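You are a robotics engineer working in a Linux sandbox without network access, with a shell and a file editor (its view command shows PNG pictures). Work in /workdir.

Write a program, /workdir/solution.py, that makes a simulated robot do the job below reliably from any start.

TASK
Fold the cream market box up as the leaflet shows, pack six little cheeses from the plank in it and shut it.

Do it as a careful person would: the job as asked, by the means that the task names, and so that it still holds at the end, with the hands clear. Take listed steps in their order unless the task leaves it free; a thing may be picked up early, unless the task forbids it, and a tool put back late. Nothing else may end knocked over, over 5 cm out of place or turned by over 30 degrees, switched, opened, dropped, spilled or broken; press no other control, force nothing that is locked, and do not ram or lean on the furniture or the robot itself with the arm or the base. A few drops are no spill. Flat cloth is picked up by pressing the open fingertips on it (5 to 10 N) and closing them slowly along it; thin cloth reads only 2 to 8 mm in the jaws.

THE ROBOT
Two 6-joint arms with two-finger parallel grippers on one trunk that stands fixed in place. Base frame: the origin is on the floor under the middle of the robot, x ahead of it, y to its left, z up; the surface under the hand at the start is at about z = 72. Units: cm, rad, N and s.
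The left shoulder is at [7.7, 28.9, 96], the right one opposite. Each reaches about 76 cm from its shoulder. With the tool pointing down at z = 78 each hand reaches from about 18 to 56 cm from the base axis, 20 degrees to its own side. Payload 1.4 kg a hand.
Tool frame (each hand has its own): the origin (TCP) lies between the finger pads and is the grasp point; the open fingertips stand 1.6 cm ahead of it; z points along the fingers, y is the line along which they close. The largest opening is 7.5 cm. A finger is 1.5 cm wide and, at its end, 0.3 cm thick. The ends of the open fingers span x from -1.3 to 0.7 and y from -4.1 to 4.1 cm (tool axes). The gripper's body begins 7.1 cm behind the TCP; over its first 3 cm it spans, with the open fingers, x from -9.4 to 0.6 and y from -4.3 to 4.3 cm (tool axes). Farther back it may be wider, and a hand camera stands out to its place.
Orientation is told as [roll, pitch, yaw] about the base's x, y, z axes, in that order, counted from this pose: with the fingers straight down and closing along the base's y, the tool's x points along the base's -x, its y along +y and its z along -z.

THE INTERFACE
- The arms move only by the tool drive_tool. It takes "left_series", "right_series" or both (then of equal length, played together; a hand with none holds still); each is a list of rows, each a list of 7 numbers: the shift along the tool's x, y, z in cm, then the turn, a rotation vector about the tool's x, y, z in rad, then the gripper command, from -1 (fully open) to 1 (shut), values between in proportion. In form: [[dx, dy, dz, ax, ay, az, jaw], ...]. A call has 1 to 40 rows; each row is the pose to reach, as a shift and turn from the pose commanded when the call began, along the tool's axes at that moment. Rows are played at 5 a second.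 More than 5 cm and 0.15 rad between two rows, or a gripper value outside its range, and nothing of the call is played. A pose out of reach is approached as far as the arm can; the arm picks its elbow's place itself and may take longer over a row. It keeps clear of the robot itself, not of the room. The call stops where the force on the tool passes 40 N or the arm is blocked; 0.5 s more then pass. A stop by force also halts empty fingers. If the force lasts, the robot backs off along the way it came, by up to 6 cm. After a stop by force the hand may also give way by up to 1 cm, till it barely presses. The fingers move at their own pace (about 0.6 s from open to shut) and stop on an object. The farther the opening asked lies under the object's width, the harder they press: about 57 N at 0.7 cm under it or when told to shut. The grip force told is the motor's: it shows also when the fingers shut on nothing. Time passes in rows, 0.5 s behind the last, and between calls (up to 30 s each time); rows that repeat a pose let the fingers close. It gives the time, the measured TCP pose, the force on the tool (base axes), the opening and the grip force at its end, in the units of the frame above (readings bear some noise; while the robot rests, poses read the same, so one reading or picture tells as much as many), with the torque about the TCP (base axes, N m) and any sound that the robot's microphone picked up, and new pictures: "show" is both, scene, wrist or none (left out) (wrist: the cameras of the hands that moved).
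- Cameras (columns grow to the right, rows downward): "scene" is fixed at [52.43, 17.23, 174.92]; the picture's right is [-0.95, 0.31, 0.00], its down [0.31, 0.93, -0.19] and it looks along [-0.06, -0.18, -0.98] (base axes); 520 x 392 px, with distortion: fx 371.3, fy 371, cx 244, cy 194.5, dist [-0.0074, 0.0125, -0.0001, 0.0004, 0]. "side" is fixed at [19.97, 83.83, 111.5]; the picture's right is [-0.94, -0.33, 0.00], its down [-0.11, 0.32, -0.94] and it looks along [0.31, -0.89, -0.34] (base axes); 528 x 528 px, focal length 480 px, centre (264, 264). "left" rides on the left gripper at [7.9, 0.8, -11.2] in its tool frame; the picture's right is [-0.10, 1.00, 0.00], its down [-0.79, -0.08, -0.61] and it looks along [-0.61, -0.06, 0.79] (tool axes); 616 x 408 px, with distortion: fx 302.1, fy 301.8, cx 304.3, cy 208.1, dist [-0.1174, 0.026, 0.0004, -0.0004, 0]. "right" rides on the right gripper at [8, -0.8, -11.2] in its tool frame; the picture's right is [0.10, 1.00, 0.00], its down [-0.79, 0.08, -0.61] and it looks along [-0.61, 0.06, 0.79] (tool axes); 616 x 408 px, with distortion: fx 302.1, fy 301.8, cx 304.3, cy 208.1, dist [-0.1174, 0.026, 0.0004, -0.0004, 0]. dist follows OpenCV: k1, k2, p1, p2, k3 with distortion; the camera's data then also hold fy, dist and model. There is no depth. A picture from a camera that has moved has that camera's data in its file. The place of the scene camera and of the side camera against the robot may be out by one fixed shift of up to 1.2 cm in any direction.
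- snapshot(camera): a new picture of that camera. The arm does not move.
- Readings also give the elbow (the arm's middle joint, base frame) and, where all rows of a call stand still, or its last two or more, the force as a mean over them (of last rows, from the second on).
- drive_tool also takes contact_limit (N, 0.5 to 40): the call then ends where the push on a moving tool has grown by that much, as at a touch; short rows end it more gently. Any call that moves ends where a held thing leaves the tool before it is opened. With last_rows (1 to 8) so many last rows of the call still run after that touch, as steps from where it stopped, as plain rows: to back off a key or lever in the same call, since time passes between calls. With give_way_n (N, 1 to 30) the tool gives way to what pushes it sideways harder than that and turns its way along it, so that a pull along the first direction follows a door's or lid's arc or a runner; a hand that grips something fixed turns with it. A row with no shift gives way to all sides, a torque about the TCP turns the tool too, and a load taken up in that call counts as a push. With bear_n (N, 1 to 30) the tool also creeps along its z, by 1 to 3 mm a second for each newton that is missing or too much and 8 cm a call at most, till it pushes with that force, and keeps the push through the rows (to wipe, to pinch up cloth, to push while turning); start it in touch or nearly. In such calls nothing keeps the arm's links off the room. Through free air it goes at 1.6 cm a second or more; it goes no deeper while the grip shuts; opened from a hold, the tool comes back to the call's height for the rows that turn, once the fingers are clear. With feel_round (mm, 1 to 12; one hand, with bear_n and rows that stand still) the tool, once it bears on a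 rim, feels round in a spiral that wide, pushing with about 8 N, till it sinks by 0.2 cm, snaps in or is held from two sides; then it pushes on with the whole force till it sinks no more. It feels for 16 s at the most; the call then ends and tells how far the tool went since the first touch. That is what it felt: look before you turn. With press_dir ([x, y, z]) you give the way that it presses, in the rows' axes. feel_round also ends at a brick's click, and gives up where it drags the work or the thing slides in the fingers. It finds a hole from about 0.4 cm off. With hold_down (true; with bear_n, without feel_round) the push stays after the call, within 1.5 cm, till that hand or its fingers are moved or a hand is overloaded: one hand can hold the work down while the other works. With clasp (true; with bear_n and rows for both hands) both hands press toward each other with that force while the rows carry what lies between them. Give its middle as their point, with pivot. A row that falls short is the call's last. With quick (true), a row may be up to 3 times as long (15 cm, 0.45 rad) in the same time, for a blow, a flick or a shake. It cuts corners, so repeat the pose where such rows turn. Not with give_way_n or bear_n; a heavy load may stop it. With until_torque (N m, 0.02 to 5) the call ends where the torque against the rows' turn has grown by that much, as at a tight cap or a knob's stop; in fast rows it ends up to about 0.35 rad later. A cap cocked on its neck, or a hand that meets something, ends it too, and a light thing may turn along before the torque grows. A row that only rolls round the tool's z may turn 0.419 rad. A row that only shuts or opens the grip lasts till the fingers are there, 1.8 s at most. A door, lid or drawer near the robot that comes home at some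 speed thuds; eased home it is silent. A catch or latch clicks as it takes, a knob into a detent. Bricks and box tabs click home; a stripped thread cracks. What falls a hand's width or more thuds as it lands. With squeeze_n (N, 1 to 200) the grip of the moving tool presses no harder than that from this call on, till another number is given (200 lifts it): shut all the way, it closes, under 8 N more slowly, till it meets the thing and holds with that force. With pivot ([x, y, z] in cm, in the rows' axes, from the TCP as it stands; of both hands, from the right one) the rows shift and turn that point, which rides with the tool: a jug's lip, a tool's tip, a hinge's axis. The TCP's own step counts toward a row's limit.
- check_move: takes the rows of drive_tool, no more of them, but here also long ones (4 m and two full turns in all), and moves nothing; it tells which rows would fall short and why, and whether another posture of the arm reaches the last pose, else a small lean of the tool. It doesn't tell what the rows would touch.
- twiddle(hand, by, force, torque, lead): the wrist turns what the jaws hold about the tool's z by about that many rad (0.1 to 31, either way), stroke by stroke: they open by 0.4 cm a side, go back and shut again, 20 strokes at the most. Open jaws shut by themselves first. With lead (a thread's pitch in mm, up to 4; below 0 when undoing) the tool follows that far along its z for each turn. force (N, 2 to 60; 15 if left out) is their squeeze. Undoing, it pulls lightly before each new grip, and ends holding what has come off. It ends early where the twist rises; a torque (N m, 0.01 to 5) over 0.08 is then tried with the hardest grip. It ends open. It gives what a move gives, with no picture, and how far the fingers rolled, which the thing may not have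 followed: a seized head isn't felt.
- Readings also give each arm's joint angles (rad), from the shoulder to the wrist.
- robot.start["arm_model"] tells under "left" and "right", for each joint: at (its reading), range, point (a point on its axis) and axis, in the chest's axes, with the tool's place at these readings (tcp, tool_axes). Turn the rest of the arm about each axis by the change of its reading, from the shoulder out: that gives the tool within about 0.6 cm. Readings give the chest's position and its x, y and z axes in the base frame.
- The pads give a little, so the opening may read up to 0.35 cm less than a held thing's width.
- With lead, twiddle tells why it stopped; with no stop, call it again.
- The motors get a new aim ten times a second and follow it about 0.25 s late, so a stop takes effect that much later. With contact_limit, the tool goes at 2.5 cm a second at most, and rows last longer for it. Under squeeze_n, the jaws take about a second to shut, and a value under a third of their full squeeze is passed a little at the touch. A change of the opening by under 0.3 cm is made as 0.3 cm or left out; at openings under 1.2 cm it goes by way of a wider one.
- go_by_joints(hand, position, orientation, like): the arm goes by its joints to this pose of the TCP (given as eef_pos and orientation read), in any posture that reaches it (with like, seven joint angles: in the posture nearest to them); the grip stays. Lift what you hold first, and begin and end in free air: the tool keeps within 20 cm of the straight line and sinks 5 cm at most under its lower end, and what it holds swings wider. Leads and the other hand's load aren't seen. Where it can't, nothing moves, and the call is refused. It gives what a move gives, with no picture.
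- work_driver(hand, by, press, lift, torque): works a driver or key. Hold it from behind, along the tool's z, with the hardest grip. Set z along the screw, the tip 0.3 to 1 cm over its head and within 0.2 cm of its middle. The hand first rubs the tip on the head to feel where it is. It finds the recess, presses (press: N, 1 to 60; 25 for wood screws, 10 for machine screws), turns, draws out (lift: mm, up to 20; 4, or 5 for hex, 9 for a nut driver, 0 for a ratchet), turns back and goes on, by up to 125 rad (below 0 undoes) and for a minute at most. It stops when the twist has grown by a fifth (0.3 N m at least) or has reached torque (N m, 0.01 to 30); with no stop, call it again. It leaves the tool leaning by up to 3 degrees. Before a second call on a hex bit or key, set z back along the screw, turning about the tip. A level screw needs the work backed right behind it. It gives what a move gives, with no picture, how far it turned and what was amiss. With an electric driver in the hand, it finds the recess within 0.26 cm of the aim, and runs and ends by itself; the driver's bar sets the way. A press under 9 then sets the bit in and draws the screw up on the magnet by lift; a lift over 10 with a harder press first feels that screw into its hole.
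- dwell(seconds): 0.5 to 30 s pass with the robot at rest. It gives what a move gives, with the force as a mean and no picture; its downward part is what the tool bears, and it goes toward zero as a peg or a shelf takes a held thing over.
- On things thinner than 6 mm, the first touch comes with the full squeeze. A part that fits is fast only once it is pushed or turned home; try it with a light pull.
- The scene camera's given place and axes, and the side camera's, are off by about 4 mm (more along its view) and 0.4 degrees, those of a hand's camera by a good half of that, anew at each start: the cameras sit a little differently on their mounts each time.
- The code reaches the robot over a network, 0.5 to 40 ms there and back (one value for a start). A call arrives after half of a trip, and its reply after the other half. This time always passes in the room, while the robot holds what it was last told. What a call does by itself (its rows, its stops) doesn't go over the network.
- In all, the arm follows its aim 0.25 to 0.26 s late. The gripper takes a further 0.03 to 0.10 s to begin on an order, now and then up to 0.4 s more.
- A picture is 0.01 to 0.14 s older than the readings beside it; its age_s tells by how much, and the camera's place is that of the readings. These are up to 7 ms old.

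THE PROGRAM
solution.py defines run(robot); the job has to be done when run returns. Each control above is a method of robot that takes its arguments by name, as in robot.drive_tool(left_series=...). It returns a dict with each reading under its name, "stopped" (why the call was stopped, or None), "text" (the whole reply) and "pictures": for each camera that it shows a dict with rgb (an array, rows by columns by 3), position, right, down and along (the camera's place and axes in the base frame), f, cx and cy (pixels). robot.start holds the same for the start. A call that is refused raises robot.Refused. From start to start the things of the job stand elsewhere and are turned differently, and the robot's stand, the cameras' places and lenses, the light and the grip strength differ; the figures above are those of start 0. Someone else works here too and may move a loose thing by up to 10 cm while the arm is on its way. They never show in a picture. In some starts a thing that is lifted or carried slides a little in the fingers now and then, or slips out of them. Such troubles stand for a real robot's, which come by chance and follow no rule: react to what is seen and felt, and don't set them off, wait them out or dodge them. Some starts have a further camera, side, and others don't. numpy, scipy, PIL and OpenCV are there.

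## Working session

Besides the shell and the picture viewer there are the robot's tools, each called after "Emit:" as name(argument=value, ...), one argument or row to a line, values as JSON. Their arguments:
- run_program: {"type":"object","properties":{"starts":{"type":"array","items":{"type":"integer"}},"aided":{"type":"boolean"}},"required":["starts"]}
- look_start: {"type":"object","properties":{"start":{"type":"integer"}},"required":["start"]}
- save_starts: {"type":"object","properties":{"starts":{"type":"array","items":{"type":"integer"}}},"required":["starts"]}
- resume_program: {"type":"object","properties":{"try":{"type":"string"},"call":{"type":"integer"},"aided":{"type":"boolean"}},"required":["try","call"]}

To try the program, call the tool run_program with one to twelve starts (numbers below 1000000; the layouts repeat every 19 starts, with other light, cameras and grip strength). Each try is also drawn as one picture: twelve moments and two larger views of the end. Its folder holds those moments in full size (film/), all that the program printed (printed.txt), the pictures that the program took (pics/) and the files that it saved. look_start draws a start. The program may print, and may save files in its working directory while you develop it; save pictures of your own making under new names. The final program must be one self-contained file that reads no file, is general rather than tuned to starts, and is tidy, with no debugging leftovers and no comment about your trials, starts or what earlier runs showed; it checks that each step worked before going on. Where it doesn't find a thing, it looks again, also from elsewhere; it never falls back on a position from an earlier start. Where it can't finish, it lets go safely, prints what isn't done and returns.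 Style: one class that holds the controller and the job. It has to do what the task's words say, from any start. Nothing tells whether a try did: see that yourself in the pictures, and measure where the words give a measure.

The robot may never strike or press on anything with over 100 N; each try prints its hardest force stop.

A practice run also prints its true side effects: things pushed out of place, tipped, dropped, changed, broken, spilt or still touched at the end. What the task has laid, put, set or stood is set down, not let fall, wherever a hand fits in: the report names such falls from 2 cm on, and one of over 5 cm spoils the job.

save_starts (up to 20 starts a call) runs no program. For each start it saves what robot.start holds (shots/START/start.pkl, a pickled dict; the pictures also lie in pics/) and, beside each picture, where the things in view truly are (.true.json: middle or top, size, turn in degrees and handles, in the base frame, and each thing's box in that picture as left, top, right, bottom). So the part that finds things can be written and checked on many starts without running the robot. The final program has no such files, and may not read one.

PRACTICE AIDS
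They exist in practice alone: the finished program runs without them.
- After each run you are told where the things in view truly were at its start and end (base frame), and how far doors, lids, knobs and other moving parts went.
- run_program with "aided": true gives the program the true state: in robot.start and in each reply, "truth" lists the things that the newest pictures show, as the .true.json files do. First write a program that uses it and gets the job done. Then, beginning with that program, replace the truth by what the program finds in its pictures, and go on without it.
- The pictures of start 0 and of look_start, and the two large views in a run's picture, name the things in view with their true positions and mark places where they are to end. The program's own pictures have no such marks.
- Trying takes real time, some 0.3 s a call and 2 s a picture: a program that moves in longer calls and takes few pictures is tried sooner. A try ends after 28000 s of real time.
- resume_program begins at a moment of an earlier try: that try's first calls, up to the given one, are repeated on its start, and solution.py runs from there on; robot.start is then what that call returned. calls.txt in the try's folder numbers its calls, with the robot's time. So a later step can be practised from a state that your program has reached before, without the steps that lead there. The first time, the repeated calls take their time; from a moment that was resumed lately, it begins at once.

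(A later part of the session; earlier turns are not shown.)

```bash
cd /workdir && cat p_vision.py
```

```text
    # ---------------------------------------------------------------- seeing

    def doubt(self, shift, turn):
        """Allows for the box having moved by about so much."""
        self.spread[:3, :3] += np.diag([shift, shift, np.radians(turn)]) ** 2

    def expect(self, angles, doubt):
        """Sets folds to what they should be now, give or take."""
        for name, angle in angles.items():
            index = 3 + FOLDS.index(name)
            self.angles[name] = angle
            self.spread[index], self.spread[:, index] = 0, 0
            self.spread[index, index] = np.radians(doubt) ** 2

    def correct(self, change):
        self.origin[:2] += change[:2]
        self.yaw += np.degrees(change[2])
        for name, angle in zip(FOLDS, change[3:]):
            self.angles[name] += np.degrees(angle)
        for hand in HANDS:
            self.offsets[hand] += change[OFFSETS[hand]]
        for camera in CAMERAS:
            self.mounts[camera] += change[MOUNTS[camera]]

    def belief(self):
        return deepcopy({name: getattr(self, name) for name in BELIEF})

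    def believe(self, belief):
        vars(self).update(deepcopy(belief))

    def eye(self, hand):
        """Place and turn of a hand's camera in the tool's axes."""
        (place, turn), (tcp, tool) = camera_pose(self.reply["pictures"][hand]), self.reading(hand)
        return tool.T @ (place - tcp), tool.T @ turn

    def view(self, name):
        return self.prepare(name, self.robot.snapshot(camera=name)["pictures"][name])

    def prepare(self, name, picture):
        """A picture with its camera's data and with a mask of where the arms are in it."""
        view = SimpleNamespace(
            name=name, given=camera_pose(picture), bend=picture.get("dist", (0, 0, 0, 0, 0)),
            image=cv2.GaussianBlur(np.asarray(picture["rgb"], np.float32), (0, 0), 0.6),
            focal=np.array([picture["f"], picture.get("fy", picture["f"])]),
            centre=np.array([picture["cx"], picture["cy"]]))
        self.aim(view)
        view.hidden = np.zeros(view.image.shape[:2], np.uint8)
        for hand in HANDS:
            for points in self.solids(hand, hand == name):
                pixels, seen = project(view, points)
                if seen.sum() > 2:
                    cv2.fillConvexPoly(view.hidden, cv2.convexHull(pixels[seen].astype(np.int32)), 1)
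        view.hidden = cv2.dilate(view.hidden, np.ones((7, 7)))
        view.hidden[:3], view.hidden[-3:], view.hidden[:, :3], view.hidden[:, -3:] = 1, 1, 1, 1
        return view

    def aim(self, view, jitter=np.zeros(6)):
        """Sets the true place of a view's camera, and how its shift and turn depend on the unknowns."""
        place, turn = view.given
        view.leverage = np.zeros((6, UNKNOWNS))
        if view.name in HANDS:
            (tcp, tool), (place, turn) = self.pose(view.name), self.eyes[view.name]
            place, turn = tcp + tool @ place, tool @ turn
            _, _, points, axes = self.forward(view.name, self.joints(view.name) + self.offsets[view.name])
            view.leverage[:, OFFSETS[view.name]] = np.vstack([np.cross(axes, place - points).T, axes.T])
        mount = self.mounts[view.name]
        view.leverage[:, MOUNTS[view.name]] = np.kron(np.eye(2), turn)
        view.place = place + turn @ mount[:3] + jitter[:3]
        view.turn = spin(jitter[3:]) @ turn @ spin(mount[3:])

    def solids(self, hand, fingers_only):
        """Sets of points whose hulls cover an arm."""
        place, turn = self.pose(hand)
        half = self.reply[hand + "_grip_width"] / 2
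        parts = [np.array(FINGER) * (1, side, 1) + (0, side * half, 0) for side in (1, -1)] + [CUBE * PALM[1] + PALM[0]]
        if fingers_only:
            return [place + part @ turn.T for part in parts]
        parts += [np.vstack([CUBE * size + centre for centre, size in STALK])]
        points = self.forward(hand, self.joints(hand) + self.offsets[hand])[2]
        chain = [place + turn @ (-4.5, 0, -12), *points[[4, 3, 2, 1]]]
        return ([place + part @ turn.T for part in parts]
                + [np.vstack([a + BALL * radius, b + BALL * radius])
                   for a, b, radius in zip(chain, chain[1:], (5.0, 5.5, 5.0, 5.5))])

    def world_frames(self):
        return [(rz(self.yaw) @ turn, self.to_world(shift)) for turn, shift in panel_frames(self.angles).values()]

    def box_depth(self, eye, points):
        """How far along the rays from an eye to points the box is first met, as a share of the way."""
        depth = np.full(len(points), np.inf)
        for index, (turn, shift) in enumerate(self.world_frames()):
            start, rays = (eye - shift) @ turn, (points - eye) @ turn
            for face in (-0.45 * CARD, 0.0, 0.45 * CARD):
                share = (face - start[2]) / np.where(np.abs(rays[:, 2]) < 1e-9, 1e-9, rays[:, 2])
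                hit = (panel_at(start[:2] + share[:, None] * rays[:, :2]) == index) & (share > 0)
                depth[hit] = np.minimum(depth[hit], share[hit])
        return depth

    def edges(self, view):
        """Points on the box's edges that a view should show, their directions, kinds and panels."""
        turns, shifts = (np.array(part)[RIMS.panel] for part in zip(*self.world_frames()))
        middle, outward = np.einsum("nij,nj->ni", turns, RIMS.point) + shifts, np.einsum("nij,nj->ni", turns, RIMS.outward)
        sight = middle - view.place
        reach = np.linalg.norm(sight, axis=1)
        normal = turns[:, :, 2] * -np.sign((turns[:, :, 2] * sight).sum(1))[:, None]
        facing, band = -(normal * sight).sum(1) / reach, -(outward * sight).sum(1) / reach
        wide = RIMS.free & (CARD * np.abs(band) * view.focal[0] / reach > 3) & (band > 0)
        near, far = middle + normal * CARD / 2, middle - normal * CARD / 2
        pick = np.r_[np.arange(len(middle)), np.flatnonzero(wide)]
        points = np.vstack([np.where(band[:, None] > 0, far, near), near[wide]])
        inner = np.arange(len(pick)) >= len(middle)
        across = np.cross(np.cross(outward, normal), sight)
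        across *= np.sign((across * (outward - normal * np.sign(band)[:, None] * 0.2)).sum(1))[:, None]
        across = (across / np.linalg.norm(across, axis=1)[:, None])[pick]
        pixels, seen = project(view, points)
        seen &= ~at_pixels(view.hidden, pixels).astype(bool) & (np.abs(facing) + np.abs(band) > 0.35)[pick]
        pick, points, across, inner = pick[seen], points[seen], across[seen], inner[seen]
        own, beyond = (self.box_depth(view.place, points + gap * across) for gap in (-0.08, 0.1))
        clear = (own > 1 - 0.6 / reach[pick]) & (inner | (beyond > 1 + 0.7 / reach[pick]))
        bright = np.isinf(beyond) & (normal[pick, 2] > 0.6) | inner & (normal[pick, 2] > 0.8)
        return points[clear], across[clear], bright[clear], RIMS.panel[pick][clear]

    def measure(self, view, spread, column):
        """For each edge point: how it moves in the picture with the unknowns, and sharp edges near it."""
        points, across, bright, panels = self.edges(view)
        pixels = project(view, points)[0]
        slopes = np.stack([project(view, points + step)[0] - pixels for step in np.eye(3) * 0.01], 2) / 0.01
        along = np.einsum("nij,nj->ni", slopes, np.cross(across, points - view.place))
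        normals = along[:, ::-1] * (1, -1) / np.linalg.norm(along, axis=1)[:, None]
        pull = np.einsum("ni,nij->nj", normals, slopes)
        sign = np.sign((pull * across).sum(1))[:, None]
        normals, pull = normals * sign, pull * sign
        motion = np.zeros((len(points), len(spread)))
        motion[:, column:column + 6] = -np.hstack([pull, np.cross(points - view.place, pull)])
        motion[:, :UNKNOWNS] = motion[:, column:column + 6] @ view.leverage
        motion[:, :2], motion[:, 2] = pull[:, :2], np.cross(points - self.origin, pull)[:, 2]
        for index, (turn, shift) in enumerate(self.world_frames()[1:]):
            panel = PANELS[FOLDS[index]]
            arms = points - shift - turn @ (*panel.pivot, 0)
            motion[:, 3 + index] = np.cross(arms, pull) @ turn @ panel.axis * CARRIES[index + 1, panels]
        doubt = np.sqrt((motion @ spread * motion).sum(1))
        return SimpleNamespace(motion=motion, doubt=doubt, panels=panels, pixels=pixels, normals=normals,
                               **find_edges(view, pixels, normals, bright, np.clip(3 * doubt + 3, 4, 60)))

    def fit(self, views, tries=12):
        """Fits the box, the arms' errors and the cameras to the views. Gives the share of edges found."""
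        size = UNKNOWNS + 6 * len(views)
        prior = np.zeros((size, size))
        prior[:UNKNOWNS, :UNKNOWNS] = self.spread
        prior[UNKNOWNS:, UNKNOWNS:] = np.diag(np.concatenate([JITTER[view.name in HANDS] for view in views]) ** 2)
        firmness, total, spread = np.linalg.inv(prior), np.zeros(size), prior
        for view in views:
            self.aim(view)
        for stage in range(3):
            found = [self.measure(view, spread, UNKNOWNS + 6 * index) for index, view in enumerate(views)]
            marks = SimpleNamespace(**{key: np.concatenate([getattr(part, key) for part in found]) for key in vars(found[0])})
            starts = self.random.multivariate_normal(np.zeros(size), spread, 1 + tries // 4 ** stage)
            starts[0] = 0
            _, change, tight, hits = max((settle(marks, firmness, total, start, 0.6 if index else 1.0)
                                          for index, start in enumerate(starts)), key=lambda result: result[0])
            total, spread = total + change, tight + (0.15, 0.0, 0.0)[stage] * prior
            self.correct(change)
            for index, view in enumerate(views):
                self.aim(view, total[UNKNOWNS + 6 * index:][:6])
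        self.spread = tight[:UNKNOWNS, :UNKNOWNS]
        self.support = np.array([np.bincount(marks.panels[kind], minlength=len(PANELS)) for kind in (hits, ~hits)])
        self.debug = (found, change, hits)

    def share(self, panel=None):
        """The share of the edges, or of one panel's, that the last fit found in the pictures."""
        found, missed = self.support.sum(1) if panel is None else self.support[:, list(PANELS).index(panel)]
        return (found + 2) / (found + missed + 4)

    def search(self, view, reach):
        """Finds the box in the overhead view, wherever it lies within reach."""
        self.aim(view)
        origin, shifts, best = self.origin, grid(reach, 0.8), []
        hidden, view.hidden = view.hidden, np.zeros_like(view.hidden)
        points, across, _, _ = self.edges(view)
        view.hidden = hidden
        outline = np.flatnonzero(np.isinf(self.box_depth(view.place, points + 0.5 * across)))
        field, keep = slope_field(view, 1.8, 0.9), outline[::max(1, len(outline) // 100)]
        for turn in range(-48, 49, 4):
            scores = match(view, field, origin + (points[keep] - origin) @ rz(turn).T, across[keep] @ rz(turn).T, shifts)
            best.append((scores.max(), turn, *shifts[scores.argmax()]))
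        _, turn, *shift = max(best)
        self.origin, self.yaw = origin + shift, self.yaw + turn
        self.spread[:3], self.spread[:, :3] = 0, 0
        self.doubt(0.9, 2.5)

    def reconsider(self, views, start, guesses, panel=None):
        """Fits anew after each of the guesses, and keeps the outcome if it is clearly better."""
        best, belief = self.support.sum(1) @ (1, -2) + 25, self.belief()
        for guess in guesses:
            self.believe(start)
            guess()
            self.fit(views, 4)
            if self.support.sum(1) @ (1, -2) > best and self.share(panel) > 0.7:
                best, belief = self.support.sum(1) @ (1, -2), self.belief()
        self.believe(belief)

    def look(self, *hands, check=()):
        """Fits the model to new pictures from overhead and from these hands, or else from those near the box."""
        hands = hands or [hand for hand in HANDS if np.linalg.norm(self.where(hand)) < 32]
        views = [self.view(name) for name in ("scene", *hands)]
        self.update(views, check)
        return views

    def update(self, views, check=()):
        """Fits the model, seeks the box if that fits badly, and tries other shapes and angles for doubtful folds."""
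        drift = DRIFT.copy()
        drift[[3 + FOLDS.index(name) for name in self.locked]] = 0
        self.spread += np.diag(drift ** 2)
        start = self.belief()
        self.fit(views)
        if self.share() < 0.8:
            self.reconsider(views, start, [partial(self.search, views[0], 18)])
        start.update(origin=self.origin, yaw=self.yaw)
        self.reconsider(views, start, [partial(self.expect, shape, 4) for shape in self.shapes])
        for name in FOLDS:
            if name not in self.locked and self.share(name) < (0.85 if name in check else 0.4 * (self.share() < 0.8)):
                start.update(origin=self.origin, yaw=self.yaw, angles=self.angles)
                self.reconsider(views, start, [partial(self.refold, name, angle) for angle in range(0, 101, 10)], name)
        for view in views:
            self.aim(view)

    def refold(self, name, angle):
        """Guesses a fold's angle anew, and doubts the folds that it carries."""
        self.expect({other: self.angles[other] for other in FOLDS if carries(name, other)}, 8)
        self.expect({name: angle}, 4)
        self.doubt(0.7, 2)

    def sight_fingertips(self, views):
        """Corrects a hand camera's mount by where its views show the open fingertips."""
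        view, image = views[-1], np.max([view.image for view in views], axis=0)
        place, turn = self.pose(view.name)
        for side in (1, -1):
            self.aim(view)
            point = place + turn @ (0.6, side * (OPEN / 2 + 0.21), 1.6)
            pixel = project(view, point[None])[0][0]
            slopes = (project(view, point + np.eye(3) * 0.01)[0] - pixel).T / 0.01
            motion = np.zeros((2, UNKNOWNS))
            motion[:, MOUNTS[view.name]] = -np.hstack([slopes @ view.turn, np.cross(point - view.place, slopes) @ view.turn])
            miss = dark_apex(image, pixel) - pixel
            weight = np.linalg.inv(motion @ self.spread @ motion.T + np.eye(2) * 0.8 ** 2)
            if np.abs(miss).max() < 15:
                gain = self.spread @ motion.T @ weight
                self.correct(gain @ miss)
                self.spread -= gain @ motion @ self.spread

    def cheeses(self, view):
        """The feet of the cheeses that the overhead view shows in the box, and of those outside it."""
        def peaks(feet, least):
            scores, found = match(view, slope_field(view, 1.0, 0), feet[0] + CHEESE_RIM, RING, feet - feet[0]), []
            while scores.max() > least:
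                found.append(feet[scores.argmax()])
                scores[np.linalg.norm(feet - found[-1], axis=1) < 4.4] = 0
            return found

        floor, table = grid(7.2, 0.15, [CARD]), grid(32, 0.3) + (44, -6, PLANK)
        return (peaks(self.origin + floor[np.abs(floor[:, 0]) < 5.5] @ rz(self.yaw).T, 0.43),
                peaks(table[np.isinf(self.box_depth(view.place, table + (0, 0, 2.4)))], 0.56))

    def sight_cheese(self, foot, heights):
        """The foot of the cheese that the right hand's camera shows near a place, or None."""
        view, shifts, found = self.view("right"), grid(2.4, 0.2), []
        coarse, fine = slope_field(view, 3.0, 0.3), slope_field(view, 1.5, 0.3)
        for height in heights:
            spot = np.array([*foot[:2], height])
            for field, steps in ((coarse, shifts), (fine, grid(0.3, 0.05))):
                scores = match(view, field, spot + CHEESE_RIM, RING, steps)
                spot = spot + steps[scores.argmax()]
            found.append((scores.max(), spot))
        score, spot = max(found, key=lambda result: result[0])
        return spot if score > 0.45 else None
```

```bash
cd /workdir && sed -n 1,300p p_job.py
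```

```text
    # ----------------------------------------------------------------- grips

    def on_panel(self, grip, angles=None, width=None, back=0.0):
        """The way for a grip, or so far back from it, with some folds at other angles than now."""
        turn, shift = panel_frames({**self.angles, **(angles or {})})[grip.panel]
        along, camera = rz(grip.heading)[:, 0], grip.side * rz(grip.heading)[:, 1]
        point = turn @ (np.array([*grip.spot, grip.depth]) - back * along) + shift
        return Way(point, turn @ np.column_stack([camera, np.cross(along, camera), along]), width)

    def folded(self, hand, angle, rise=0.0):
        """The way at which a hand has the panel that it holds at this angle."""
        grip = self.grips[hand]
        return raised(self.on_panel(grip, {grip.panel: angle}), rise)

    def approach(self, **hovers):
        """Goes to ways near the box and looks, till the box is where it was thought to be."""
        for _ in range(3):
            self.move(**{hand: [hover()] for hand, hover in hovers.items()})
            self.look()
            if self.share() < 0.6:
                raise Failed("the box is not seen")
            if all(np.linalg.norm(self.where(hand, hover().tip) - hover().point) < 2.5 for hand, hover in hovers.items()):
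                return
        raise Failed("the box keeps moving")

    def pinch(self, hand, grip, way, squeeze=50):
        self.act(hand, [way._replace(width=0)] * 6, squeeze_n=squeeze)
        self.grips[hand] = grip
        for _ in range(8):
            if self.reply[hand + "_grip_width"] > 1.05:
                self.wait(2)
        self.check_grip(hand)

    def check_grip(self, hand):
        if not 0.1 < self.reply[hand + "_grip_width"] < 1.3:
            raise Failed(f"the {hand} hand has no hold")

    def take(self, hand, grip, squeeze=50):
        """Comes down on a standing panel along its faces and pinches it."""
        def way(height):
            up = panel_frames(self.angles)[grip.panel][0] @ np.cross((0, 0, 1), PANELS[grip.panel].axis)
            return shifted(self.on_panel(grip, width=4.5), height * up)

        self.approach(**{hand: partial(way, 7)})
        self.act(hand, [way(4.5), way(0)], step=1.5)
        self.pinch(hand, grip, way(0), squeeze)

    def hold(self, hand, grip, squeeze=50):
        """Has a hand hold a wall upright."""
        if self.grips[hand] != grip:
            self.release(hand)
            self.take(hand, grip, squeeze)
            self.act(hand, [self.folded(hand, 89)])
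            self.expect({grip.panel: 88}, 2)

    def release(self, hand, width=3.2, rise=7.0):
        """Opens a hand that holds a wall and lifts it off."""
        grip, way = self.grips[hand], self.here(hand)._replace(width=width)
        if grip:
            self.grips[hand] = None
            self.act(hand, [way] * 3 + [raised(way, rise)], step=1.5)
            self.expect({grip.panel: self.angles[grip.panel] - 3}, 4)

    def carry(self, hand, x, y, yaw, way=None):
        """Slides the box over the table by the wall that a hand holds."""
        way, held, now = way or self.folded(hand, 89), self.here(hand), (self.origin, self.yaw)
        self.origin, self.yaw = np.array([x, y, TABLE]), yaw
        try:
            self.act(hand, [way], step=1)
        finally:
            self.origin, self.yaw = now
            self.follow(hand, held)
        self.check_grip(hand)

    def follow(self, hand, held):
        """Moves the box's place along with a hand that held it by this way."""
        place, turn = self.pose(hand)
        self.yaw += np.degrees(unspin(turn @ (rz(self.yaw) @ held.turn).T)[2])
        self.origin[:2] += (place + turn @ np.array(TIP) - self.to_world(held.point))[:2]
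        self.doubt(0.4, 1.5)

    def verify(self, name, low, high):
        """Looks whether a fold has come out as it should."""
        self.look(check=[name])
        self.require(name, low, high)

    def require(self, name, low, high):
        if not low <= self.angles[name] <= high:
            raise Failed(f"the {name} stands at {self.angles[name]:.0f} degrees")

    # ----------------------------------------------------------------- sides

    def lift_blank(self):
        """The right hand pins the right side, and the left hand tips the blank up on that side's crease."""
        if self.angles["right side"] > 14:
            return
        hinge, thumb = np.array([0, -9.65, 0]), (-0.6, 3.75, 1.6)
        along, skew = np.clip(self.yaw / 8, -3, 3.5), np.interp(self.yaw, (-35, -15, 15, 35), (12, 0, 0, -12))
        grip = side_grip("left", 30 + skew, along)
        away = self.to_world(hinge)[:2] - (6, -30)
        bearing = np.degrees(np.arctan2(away[1], away[0])) - self.yaw
        pin = lean((bearing + 90) / 2, np.interp(np.hypot(*away), (45, 62), (15, 40)), 90)
        start = rz(-12) @ rx(-15)

        def pinning(z, force=(0, 0, 0)):
            return Way((0, -10.6, z), pin, 0, force=force)

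        def edge(v, z, force=(0, 0, 0)):
            return Way((along, v, z), rz(min(skew, 0)) @ start @ DOWN, OPEN, thumb, force)

        def arc(angle, turn, push, radius=24.2):
            out = rx(angle)[:, 1]
            return Way(hinge + radius * out + (along, 0, 0), rz(min(skew, 0)) @ turn @ DOWN, tip=thumb, force=-push * out)

        def lifted(angle, fold=27):
            return tipped(self.on_panel(grip, {"left side": fold}), hinge, rx(angle))

        self.approach(left=partial(edge, 15.8, 8), right=partial(pinning, 8))
        self.move([edge(15.5, 1.5)], [pinning(1.2), pinning(0.5, (0, 0, -3)), pinning(0.5, (0, 3, -13))], step=1.5)
        self.move([edge(15.5, -0.9), edge(13.2, -0.7), edge(14.5, 0, (0, -7.5, -3))], step=0.7)
        self.move([arc(7, start, 7.5), arc(11, start @ ry(-30), 6.5), arc(13, rz(10) @ rx(-35) @ ry(-30), 5.5),
                   arc(13, rx(-55) @ ry(-25), 3), arc(10, rx(-55) @ ry(-25), 0, 21.3)], step=1.2)
        self.move([lifted(9, 26)._replace(width=width) for width in (6, 4.5, 3, 1.5)], squeeze_n=40)
        self.pinch("left", grip, lifted(9, 26), 40)
        self.move([lifted(angle) for angle in sweep(9, 50, 7)], step=1.5)
        self.wait(6)
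        self.move([lifted(angle) for angle in sweep(50, 25, 8)], step=1.5)
        self.move(right=[pinning(0.5, (0, 0, -3)), Way((0, -9, 8), pin), Way((-2, -20, 13), pin)], step=1.5)
        self.move([lifted(15, 30), lifted(5, 35)] + [self.folded("left", angle, -0.6) for angle in sweep(40, 70)], step=1.5)
        self.expect({"left side": 68, "right side": 24}, 4)
        self.doubt(0.7, 2)
        self.check_grip("left")
        self.verify("right side", 14, 90)

    def scoop_side(self, hand):
        """Slips a finger under a side that stands off the table and pinches it."""
        sign, name, grip = SIGN[hand], hand + " side", side_grip(hand, 30)

        def way(u, v, z):
            return Way((u, sign * v, z), self.on_panel(grip, {name: 38}).turn, 4.5, (0, sign * 2.25, 1.6))

        self.approach(**{hand: partial(way, -1, 17.5, 7)})
        self.require(name, 12, 55)
        self.act(hand, [way(-1, 17.5, 3), way(-0.5, 16.5, 0.6), way(0, 11.8, 0.4), self.on_panel(grip, {name: 60}, 3)],
                 step=1.2)
        self.pinch(hand, grip, self.on_panel(grip, {name: 60}), 40)
        self.expect({name: 59}, 3)

    def raise_side(self, hand, pose):
        """Lays a side far over the floor for a while, so that it stays up."""
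        name = hand + " side"
        if not self.grips[hand] and self.angles[name] < 50:
            self.scoop_side(hand)
        elif not self.grips[hand]:
            self.take(hand, side_grip(hand, 30), 40)
        if self.grips[OTHER[hand]]:
            self.release(OTHER[hand])
            self.park(OTHER[hand])
        self.carry(hand, *pose, self.folded(hand, self.angles[name], 0.2))
        self.act(hand, [self.folded(hand, angle, -0.7) for angle in sweep(self.angles[name], 142)], step=1)
        self.wait(12)
        self.act(hand, [self.folded(hand, angle, -0.3) for angle in sweep(142, 88)], step=1)
        self.follow(hand, self.folded(hand, 88))
        self.expect({name: 88}, 3)
        self.check_grip(hand)

    def fold_ear(self, hand, end, first, pose):
        """One hand folds an ear far in for a while, as the other one holds the opposite side."""
        sign, other = SIGN[hand], OTHER[hand]
        name, side = hand + (" back ear" if end > 0 else " front ear"), hand + " side"
        grip, first = Grip(name, (end * 10.0, sign * 12.0), -sign * 90, -sign * end), max(first, self.angles[name])

        def way(angle, wall=72, width=None, back=0.0):
            return self.on_panel(grip, {name: angle, side: wall}, width, back)

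        def start(height):
            return raised(way(first, 72, 4.5)._replace(point=self.on_panel(grip).point), height)

        if self.grips[hand]:
            self.carry(hand, 39, 12, 4)
        if not self.grips[other]:
            self.hold(other, side_grip(other, -10 if other == "left" else 30))
        self.release(hand)
        self.carry(other, *pose)
        self.approach(**{hand: partial(start, 6)})
        self.require(side, 55, 100)
        self.act(hand, [start(3), start(0)], step=1.5)
        self.pinch(hand, grip, way(first, 68), 30)
        self.act(hand, [way(angle) for angle in sweep(first, 140, 6)], step=1)
        self.check_grip(hand)
        self.wait(10)
        self.act(hand, [way(angle) for angle in sweep(140, 95, 6)], step=1)
        self.check_grip(hand)
        self.grips[hand] = None
        self.act(hand, [way(95, 74, 3.0)] * 3 + [way(95, 74, 3.0, 6)], step=1.5)
        self.expect({name: 82, side: 73}, 4)
        self.verify(name, 65, 110)

    # ----------------------------------------------------------------- walls

    def pitch(self, hinge, top, drift):
        """Stands the box up on a crease for a while, so that the table folds what lies beyond it."""
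        held = {hand: self.folded(hand, 89) for hand in HANDS if self.grips[hand]}

        def swing(angles):
            self.move(**{hand: [shifted(tipped(way, (hinge, 0, 0), ry(angle)), (-angle * drift, 0, 0)) for angle in angles]
                         for hand, way in held.items()}, step=2)

        swing(sweep(0, top, 4))
        self.wait(10)
        swing(sweep(top, 0, 4))
        self.doubt(0.5, 2)
        for hand in held:
            self.check_grip(hand)

    def raise_front(self):
        if self.angles["front wall"] > 20:
            return
        self.hold("left", side_grip("left", -10))
        self.carry("left", 37, 12, 0)
        self.hold("right", side_grip("right", -10))
        self.pitch(-7.15, -63, 0.19)
        self.expect({"front wall": 30}, 4)
        self.release("right")
        self.move(right=[Way((-2, -20, 14), rx(18) @ rz(45) @ DOWN)])
        self.verify("front wall", 20, 90)

    def roll_front(self):
        """A fingertip pushes the front wall up and its inner wall over, and the fingers pinch the two together."""
        def way(u, z, width, tilt=0.0, outer=0.3, force=(0, 0, 0)):
            return Way((u, -3, z), rx(18) @ ry(-tilt) @ rz(90) @ DOWN, width, (0, -width / 2 - outer, 1.6), force)

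        def behind(u, z, force=0.0):
            return way(u + OPEN, z, OPEN, 0, 0, (force, 0, 0))

        def edge(angle, gap=0.0, lift=0.0):
            sin, cos = np.sin(np.radians(angle)), np.cos(np.radians(angle))
            return way(-7.3 - 10.9 * cos - gap, 10.4 * sin - 1.9 + lift, 0, np.interp(angle, (30, 70), (10, 20)),
                       force=(np.interp(angle, (30, 90), (0, 2.5)), 0, 0))

        def over(angle):
            sin, cos = np.sin(np.radians(angle)), np.cos(np.radians(angle))
            u = -7.15 + 4.7 * sin - 0.2 * cos + np.interp(angle, (0, 20), (0, 0.5))
            push = np.interp(angle, (0, 20), (2.5, 4.5))
            return way(u, 5.05 + 4.2 * cos + 0.2 * sin, np.interp(angle, (0, 60), (0, 6.0)),
                       np.interp(angle, (0, 70), (20, 0)), 0.3, (push * cos, 0, -push * sin))

        def inward(angle):
            sin, cos = np.sin(np.radians(angle)), np.cos(np.radians(angle))
            u = -6.45 + 3.6 * sin - 0.15 * cos
            return way(u, 5.0 + 3.6 * cos + 0.15 * sin, u + 7.4 + np.interp(angle, (100, 130), (1.4, 0)), 0, 0,
                       (0, 0, -np.interp(angle, (100, 125, 150), (6, 8, 4))))

        self.hold("left", side_grip("left", -10))
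        self.carry("left", 47.5, 12, 0)
        if self.angles["wall top"] + self.angles["inner wall"] < 60:
            self.approach(right=lambda: edge(self.angles["front wall"], 1.2, 9))
            start, held = self.angles["front wall"], self.here("left")
            self.move(right=[edge(start, 1.2, 4), edge(start, 1.2, -0.5)], step=1.5)
            self.move(right=[edge(angle) for angle in sweep(start, 90, 5)], step=1.2)
            self.shapes = LOOSE_WALLS
            self.move(right=[over(angle) for angle in sweep(0, 70, 8)], step=0.8)
            self.follow("left", held)
            self.move(right=[inward(100)], step=0.8)
        else:
            self.approach(right=partial(behind, -11.8, 10))
            held = self.here("left")
            self.move(right=[behind(-11.8, 3), behind(-9.5, 3.6), behind(-7.3, 4.3, 2), inward(112)], step=0.8)
        self.follow("left", held)
        self.move(right=[inward(angle) for angle in sweep(106, 145, 6)], step=0.8)
        self.lock_tabs()

    def lock_tabs(self):
        """The right hand pinches the double wall, and the left one presses on it till its tabs click into the floor."""
        def way(z, width, down=0.0, u=-6.8):
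            return Way((u, -3, z), rx(18) @ rz(90) @ DOWN, width, TIP, (0, 0, -down))

        def press(z, down=0.0, v=6.5):
            return Way((-6.8, v, z), rx(-22) @ DOWN, 0, (-0.3, 0, 1.6), (0, 0, -down))

        self.expect(LOOSE_WALLS[0], 4)
        self.move(right=[way(0.7, 3.8, 2.5, -5.4)] * 3, step=0.8)
        self.pinch("right", None, way(0.7, 0, 1), 200)
        self.move(right=[way(1.5, 0)] * 3, squeeze_n=6)
        self.release("left")
        self.move([press(9, v=9), press(7), press(5.4), press(5.3, 14)], step=1.2)
        self.move(right=[way(1.5, 1.3)] * 3)
        for push in (22, 28, 34):
            self.move([press(5.3, push)] * 4)
            if self.clicks >= 2:
                break
        self.move([press(5.4), press(9, v=9), press(11, v=12)], [way(1.5, 2.5)] * 12 + [way(7, 2.5)], step=1.5)
        self.move(right=[Way((-8, -25, 16), rz(20) @ DOWN)])
        if not self.clicks:
            raise Failed("the tabs have not clicked")
        self.expect(LOCKED, 0.7)
        self.verify("front wall", 85, 95)
        self.locked, self.shapes = tuple(LOCKED), ()

    def raise_back(self):
```

```bash
cd /workdir && sed -n 300,580p p_job.py
```

```text
    def raise_back(self):
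        if self.angles["back wall"] > 18:
            return
        self.hold("left", side_grip("left", 48, 2.0), 200)
        self.carry("left", 47.5, 12, 0)
        self.pitch(7.15, 76, 0.25)
        self.expect({"back wall": 29, "lid": 2}, 4)
        self.verify("back wall", 18, 90)

    # ------------------------------------------------------------------- lid

    def bring(self, pose, height):
        """The right hand slides the box to a pose by its front wall, unless it stands near there."""
        if np.linalg.norm(self.origin[:2] - pose[:2]) < 3.5 and abs(self.yaw - pose[2]) < 10:
            return False
        self.hold("right", front_grip(height))
        self.release("left")
        self.park("left")
        self.carry("right", *pose, self.folded("right", 89, -0.4))
        self.release("right")
        self.park("right")
        return True

    def fold_lid_part(self, grip, first, final, pose, onward):
        """The left hand folds a wing or the flap far over for a while, and slides the box onward by it."""
        name = grip.panel

        def way(angle, wall, width=None, back=0.0):
            return self.on_panel(grip, {name: angle, "back wall": wall, "lid": 0}, width, back)

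        def start(back, height=0.0):
            turned = way(max(first, self.angles[name]), self.slope(), 5.5)
            return raised(turned._replace(point=self.on_panel(grip, back=back).point), height)

        self.bring(pose, 2.2)
        self.approach(left=partial(start, 4.5, 6))
        first = max(first, self.angles[name])
        self.move([start(4.5), start(0)], step=1.5)
        self.pinch("left", grip, start(0))
        self.move([way(*angles) for angles in np.linspace((first, self.angles["back wall"]), (50, 0), 5)], step=1)
        self.move([raised(way(angle, 0), -0.5) for angle in sweep(50, final)], step=1)
        self.check_grip("left")
        self.wait(12)
        self.move([raised(way(angle, 0), -0.2) for angle in sweep(final, 92)], step=1)
        self.expect({name: 0.58 * final, "back wall": 26, "lid": 2}, 5)
        for stage in onward:
            self.carry("left", *stage, way(92, 0))
        self.move([way(92, wall) for wall in sweep(0, 24, 6)], step=1)
        self.grips["left"] = None
        self.move([way(92, 24, 5.5)] * 3 + [way(92, 24, 5.5, 5)], step=1.5)
        self.doubt(0.8, 3)
        self.verify(name, 0.5 * final, 110)

    # --------------------------------------------------------------- cheeses

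    def pack(self):
        """Sets cheeses into the free slots, and strays into theirs, till the overhead view shows six in place."""
        def gap(foot, slot):
            return np.linalg.norm(self.to_box(foot) - slot)

        self.park("left")
        for _ in range(14):
            self.move(right=[self.fixed((34, -32, 90), DOWN, OPEN)])
            packed, loose = self.cheeses(self.look()[0])
            if len(packed) == len(SLOTS):
                return
            if self.bring(PACKING, 3.2):
                continue
            free = [slot for slot in SLOTS if all(gap(foot, slot) > 1.3 for foot in packed)]
            strays = [foot for foot in packed if all(gap(foot, slot) > 1.3 for slot in SLOTS)]
            if strays:
                slot = min(free, key=partial(gap, strays[0]))
                held = self.take_cheese(strays[0], self.cheese_turn(self.to_box(strays[0])), 6.3, [TABLE + CARD])
            elif loose:
                slot, held = free[0], self.take_loose(loose)
            else:
                raise Failed("no further cheese is seen")
            if held:
                self.put_cheese(slot)
        raise Failed("not all cheeses are in the box")

    @staticmethod
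    def cheese_turn(slot):
        """The hand leans along the rows of cheeses, and away from the front wall."""
        return ry(10 if slot[0] < 0 else 0) @ lean(90, 26, 90)

    def take_loose(self, loose):
        """Takes the cheese nearest to the box, with the fingers where its neighbours leave room."""
        foot, *others = sorted(loose, key=lambda foot: np.linalg.norm(foot - self.origin))

        def room(azimuth):
            tips = foot + np.outer((-4.1, 4.1), rz(azimuth)[:, 1])
            return min([4.0] + [np.linalg.norm(tips - other, axis=1).min() for other in others])

        bearing = np.degrees(np.arctan2(foot[1] + 30, foot[0] - 6))
        azimuth = max(bearing + np.array([35, 20, 50, 5, 65, -15]), key=room) - self.yaw
        return self.take_cheese(foot, lean(azimuth, 26, azimuth), OPEN, [PLANK, TABLE])

    def take_cheese(self, foot, turn, width, heights):
        """Looks at a cheese twice on the way down, then grips it gently and lifts it. Tells whether it is held."""
        def way(height, width=width):
            return Way(self.to_box(foot) + (0, 0, height), turn, width, CHEESE_TIP)

        for height in (8, 5.5):
            self.move(right=[way(height)])
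            foot, before = self.sight_cheese(foot, heights), foot
            if foot is None or height < 8 and np.linalg.norm(foot - before) > 1.0:
                self.move(right=[raised(self.here("right"), 4)])
                return False
            heights = [foot[2]]
        self.move(right=[way(3.5), way(0.3)], step=1.5)
        self.move(right=[way(0.3, 0)], squeeze_n=5)
        if self.has_cheese():
            self.move(right=[way(3, 0), way(CARRY + TABLE - foot[2], 0)], step=1.5)
        else:
            self.move(right=[way(0.3)] * 3 + [way(8)], step=1.5)
        return self.has_cheese()

    def has_cheese(self):
        return 4.4 < self.reply["right_grip_width"] < 5.5 and self.widths["right"] == 0

    def put_cheese(self, slot):
        """Carries a cheese in over the right side, lowers it clear of its neighbours and slides it home."""
        above, low = slot * (1.15, 1.08, 0), 1.3 if slot[0] < 0 else 0.9

        def way(spot, z, width=None):
            return Way((*spot[:2], z), self.cheese_turn(slot), width, CHEESE_TIP)

        if self.where("right")[1] < -15:
            self.move(right=[way((above[0], -16), CARRY)])
        if self.has_cheese():
            self.approach(right=partial(way, above, CARRY))
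        if self.has_cheese():
            self.move(right=[way(above, CARRY), way(above, 6), way(above, low + 1.6), way(slot, low)], step=0.9)
            self.move(right=[way(slot, low, 5.7)] * 3 + [way(slot * (1.15, 1, 0), 4.5), way(above, 9)], step=1)

    # -------------------------------------------------------------- shutting

    def slope(self):
        return self.angles["back wall"] + self.angles["lid"]

    def raise_lid(self):
        """The left hand lifts the lid and swings it over the box, which the right one keeps from sliding."""
        def under(slope, wall, v=9.2, tilt=68):
            return Way(on_lid(slope, wall, 11, v), rx(-tilt) @ DOWN, 0, (0.7, -1.5, -1.8))

        def beside(v, height=0.0):
            return raised(under(self.slope() - 6, self.angles["back wall"], v), height)

        def ahead(*stages):
            return [stage for stage in stages if stage[0] > min(self.slope(), 110)]

        self.hold("right", front_grip(3.2))
        self.carry("right", 40, 10, 30)
        self.approach(left=partial(beside, 16, 5))
        self.shapes, stages = LOOSE_LIDS, ahead((40, 38), (55, 50), (72, 64, 8.5, 75))
        self.move([beside(15), beside(9.2)] + [under(*stage) for stage in stages], step=1.2)
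        if stages:
            self.expect({"back wall": 64, "lid": 8}, 5)
        self.release("right", 3, 4)
        self.look()
        self.move(right=[backstop(-9, 8), backstop(-9, 3), backstop(-7.3, 3)], step=1.5)
        stages = ahead((85, 72, 10.5, 72, 0, 0, 2), (100, 82, 10, 65, 0, 1.5), (115, 88, 9, 55, 0.5, 2))
        self.move([lid_push(*stage) for stage in stages], step=1)
        self.expect({"back wall": 88, "lid": 25}, 5)
        self.doubt(1.5, 6)
        self.look()
        self.move([lid_push(130, 90, 8, 50, 1.5, 2), lid_push(148, 90, 7, 45, 1.5, 1)], step=1)
        self.move(right=[backstop(-8.3, 3.5), backstop(-8.8, 7)], step=1)
        self.expect({"back wall": 89, "lid": 58}, 4)
        self.doubt(0.7, 3)

    def shut(self):
        """The right hand tucks the flap in behind the front wall, as the left one presses the lid home."""
        def tuck(fold, force, gap=0.0):
            u, _, z = on_lid(154, 90, 13.25, 0) + ry(-154 - fold) @ (4.15, 0, 0)
            return backstop(u - gap, z - 1.0, 22, force=force)

        if self.slope() < 125:
            self.raise_lid()
        else:
            self.approach(left=partial(lid_push, 130, 90, 8), right=partial(backstop, -11, 9, v=-4))
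        self.verify("lid", 40, 100)
        flap = min(75, self.angles["lid flap"])
        self.move([lid_push(155, 90, 7.5, 48, 1.5, 1)], step=0.6)
        self.move(right=[tuck(flap, 0, 0.7), tuck(75, 0.3), tuck(88, 1), tuck(100, 1.5), tuck(107, 1.8)], step=0.6)
        self.move([lid_push(163, 90, 7.5, 48, 5, 1), lid_push(170, 90, 7.5, 48, 8, 1)], step=0.6)
        self.move(right=[backstop(-8.5, 6.3), backstop(-9, 9, v=-12)], step=1)
        self.move([lid_push(180, 90, 8, 45, 7, 1)], step=0.6)
        self.wait(12)
        self.move([lid_push(180, 90, 8), lid_push(165, 90, 8), lid_push(140, 90, 10)], step=0.6)
        self.expect({"back wall": 88, "lid": 92, "lid flap": 88}, 4)
        self.doubt(0.5, 2)
        packed, _ = self.cheeses(self.survey("lid", "back wall")[0])
        if len(packed) > 1:
            self.expect(LOOSE_LIDS[0], 6)
        self.require("lid", 84, 100)

    # ------------------------------------------------------------------- job

    def calibrate(self):
        """Finds the blank, and learns the arms' errors by looking at it from many sides."""
        self.park(*HANDS)
        view = self.view("scene")
        self.search(view, 18)
        self.update([view])
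        if self.share() < 0.7:
            raise Failed("the blank is not seen")
        for hand in HANDS:
            views = []
            for point, *turn in VIEWS[hand]:
                self.travel(**{hand: self.fixed(point, lean(*turn))})
                views.append(self.look(hand)[1])
            self.sight_fingertips(views)
            self.park(hand)

    def survey(self, *check):
        """Looks at the box with both hands clear of it."""
        self.travel(**{hand: self.fixed(point, lean(*turn), OPEN) for hand, (point, *turn) in LOOKOUTS.items()})
        return self.look(*HANDS, check=check)

    def let_go(self):
        """Opens both hands, draws them back and raises them from the shoulders."""
        for hand in HANDS:
            way, self.grips[hand] = self.here(hand), None
            way = way._replace(width=min(OPEN, self.reply[hand + "_grip_width"] + 2.5))
            with suppress(Failed):
                self.act(hand, [way] * 3 + [shifted(way, -4 * way.turn[:, 2])], step=1.5)
            place, turn = self.pose(hand)
            _, _, points, axes = self.forward(hand, self.joints(hand))
            lift = spin(axes[1] * max(0, TABLE + 19 - place[2]) / np.cross(axes[1], place - points[1])[2])
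            with suppress(Failed):
                self.act(hand, [self.fixed(points[1] + lift @ (place + turn @ TIP - points[1]), lift @ turn)], step=1.5)

    def steps(self):
        wings = [Grip("right lid wing", (19.5, -11.6), 65, 1), Grip("left lid wing", (19.5, 11.6), -62, -1)]
        flap = Grip("lid flap", (27.7, -5.0), -142, -1)
        return {
            "find the blank": self.calibrate,
            "lift the blank": self.lift_blank,
            "raise the left side": partial(self.raise_side, "left", (42, 19, 3)),
            "raise the right side": partial(self.raise_side, "right", (38, 12, 23)),
            "fold the left back ear": partial(self.fold_ear, "left", 1, 0, (41, 14, 18)),
            "fold the left front ear": partial(self.fold_ear, "left", -1, 25, (46, 14, 22)),
            "fold the right front ear": partial(self.fold_ear, "right", -1, 15, (44, 14, -8)),
            "fold the right back ear": partial(self.fold_ear, "right", 1, 0, (39, 13, -8)),
            "raise the front wall": self.raise_front,
            "roll the front wall in": self.roll_front,
            "raise the back wall": self.raise_back,
            "fold the right wing": partial(self.fold_lid_part, wings[0], 25, 154, (37, 24.5, -20), [(37, 17, 0)]),
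            "fold the left wing": partial(self.fold_lid_part, wings[1], 25, 154, (37, 17, 0), [(42, 11, 73)]),
            "fold the flap": partial(self.fold_lid_part, flap, 12, 125, (42, 11, 73), [(37, 11, 40), PACKING]),
            "pack the cheeses": self.pack,
            "shut the lid": self.shut}

    def attempt(self, title, step):
        """Does a step, and after a failure lets go, looks at what there is and does it again."""
        for again in range(4):
            try:
                if again:
                    self.survey()
                step()
                return True
            except Failed as failure:
                print(f"Failed to {title}: {failure}.")
                self.let_go()
                self.doubt(1.5, 5)
        return False

    def run(self):
        steps = self.steps()
        for index, (title, step) in enumerate(steps.items()):
            if not self.attempt(title, step):
                print("Not done:", ", ".join(list(steps)[index:]))
                return
        print("The box is folded, packed and shut.")
```

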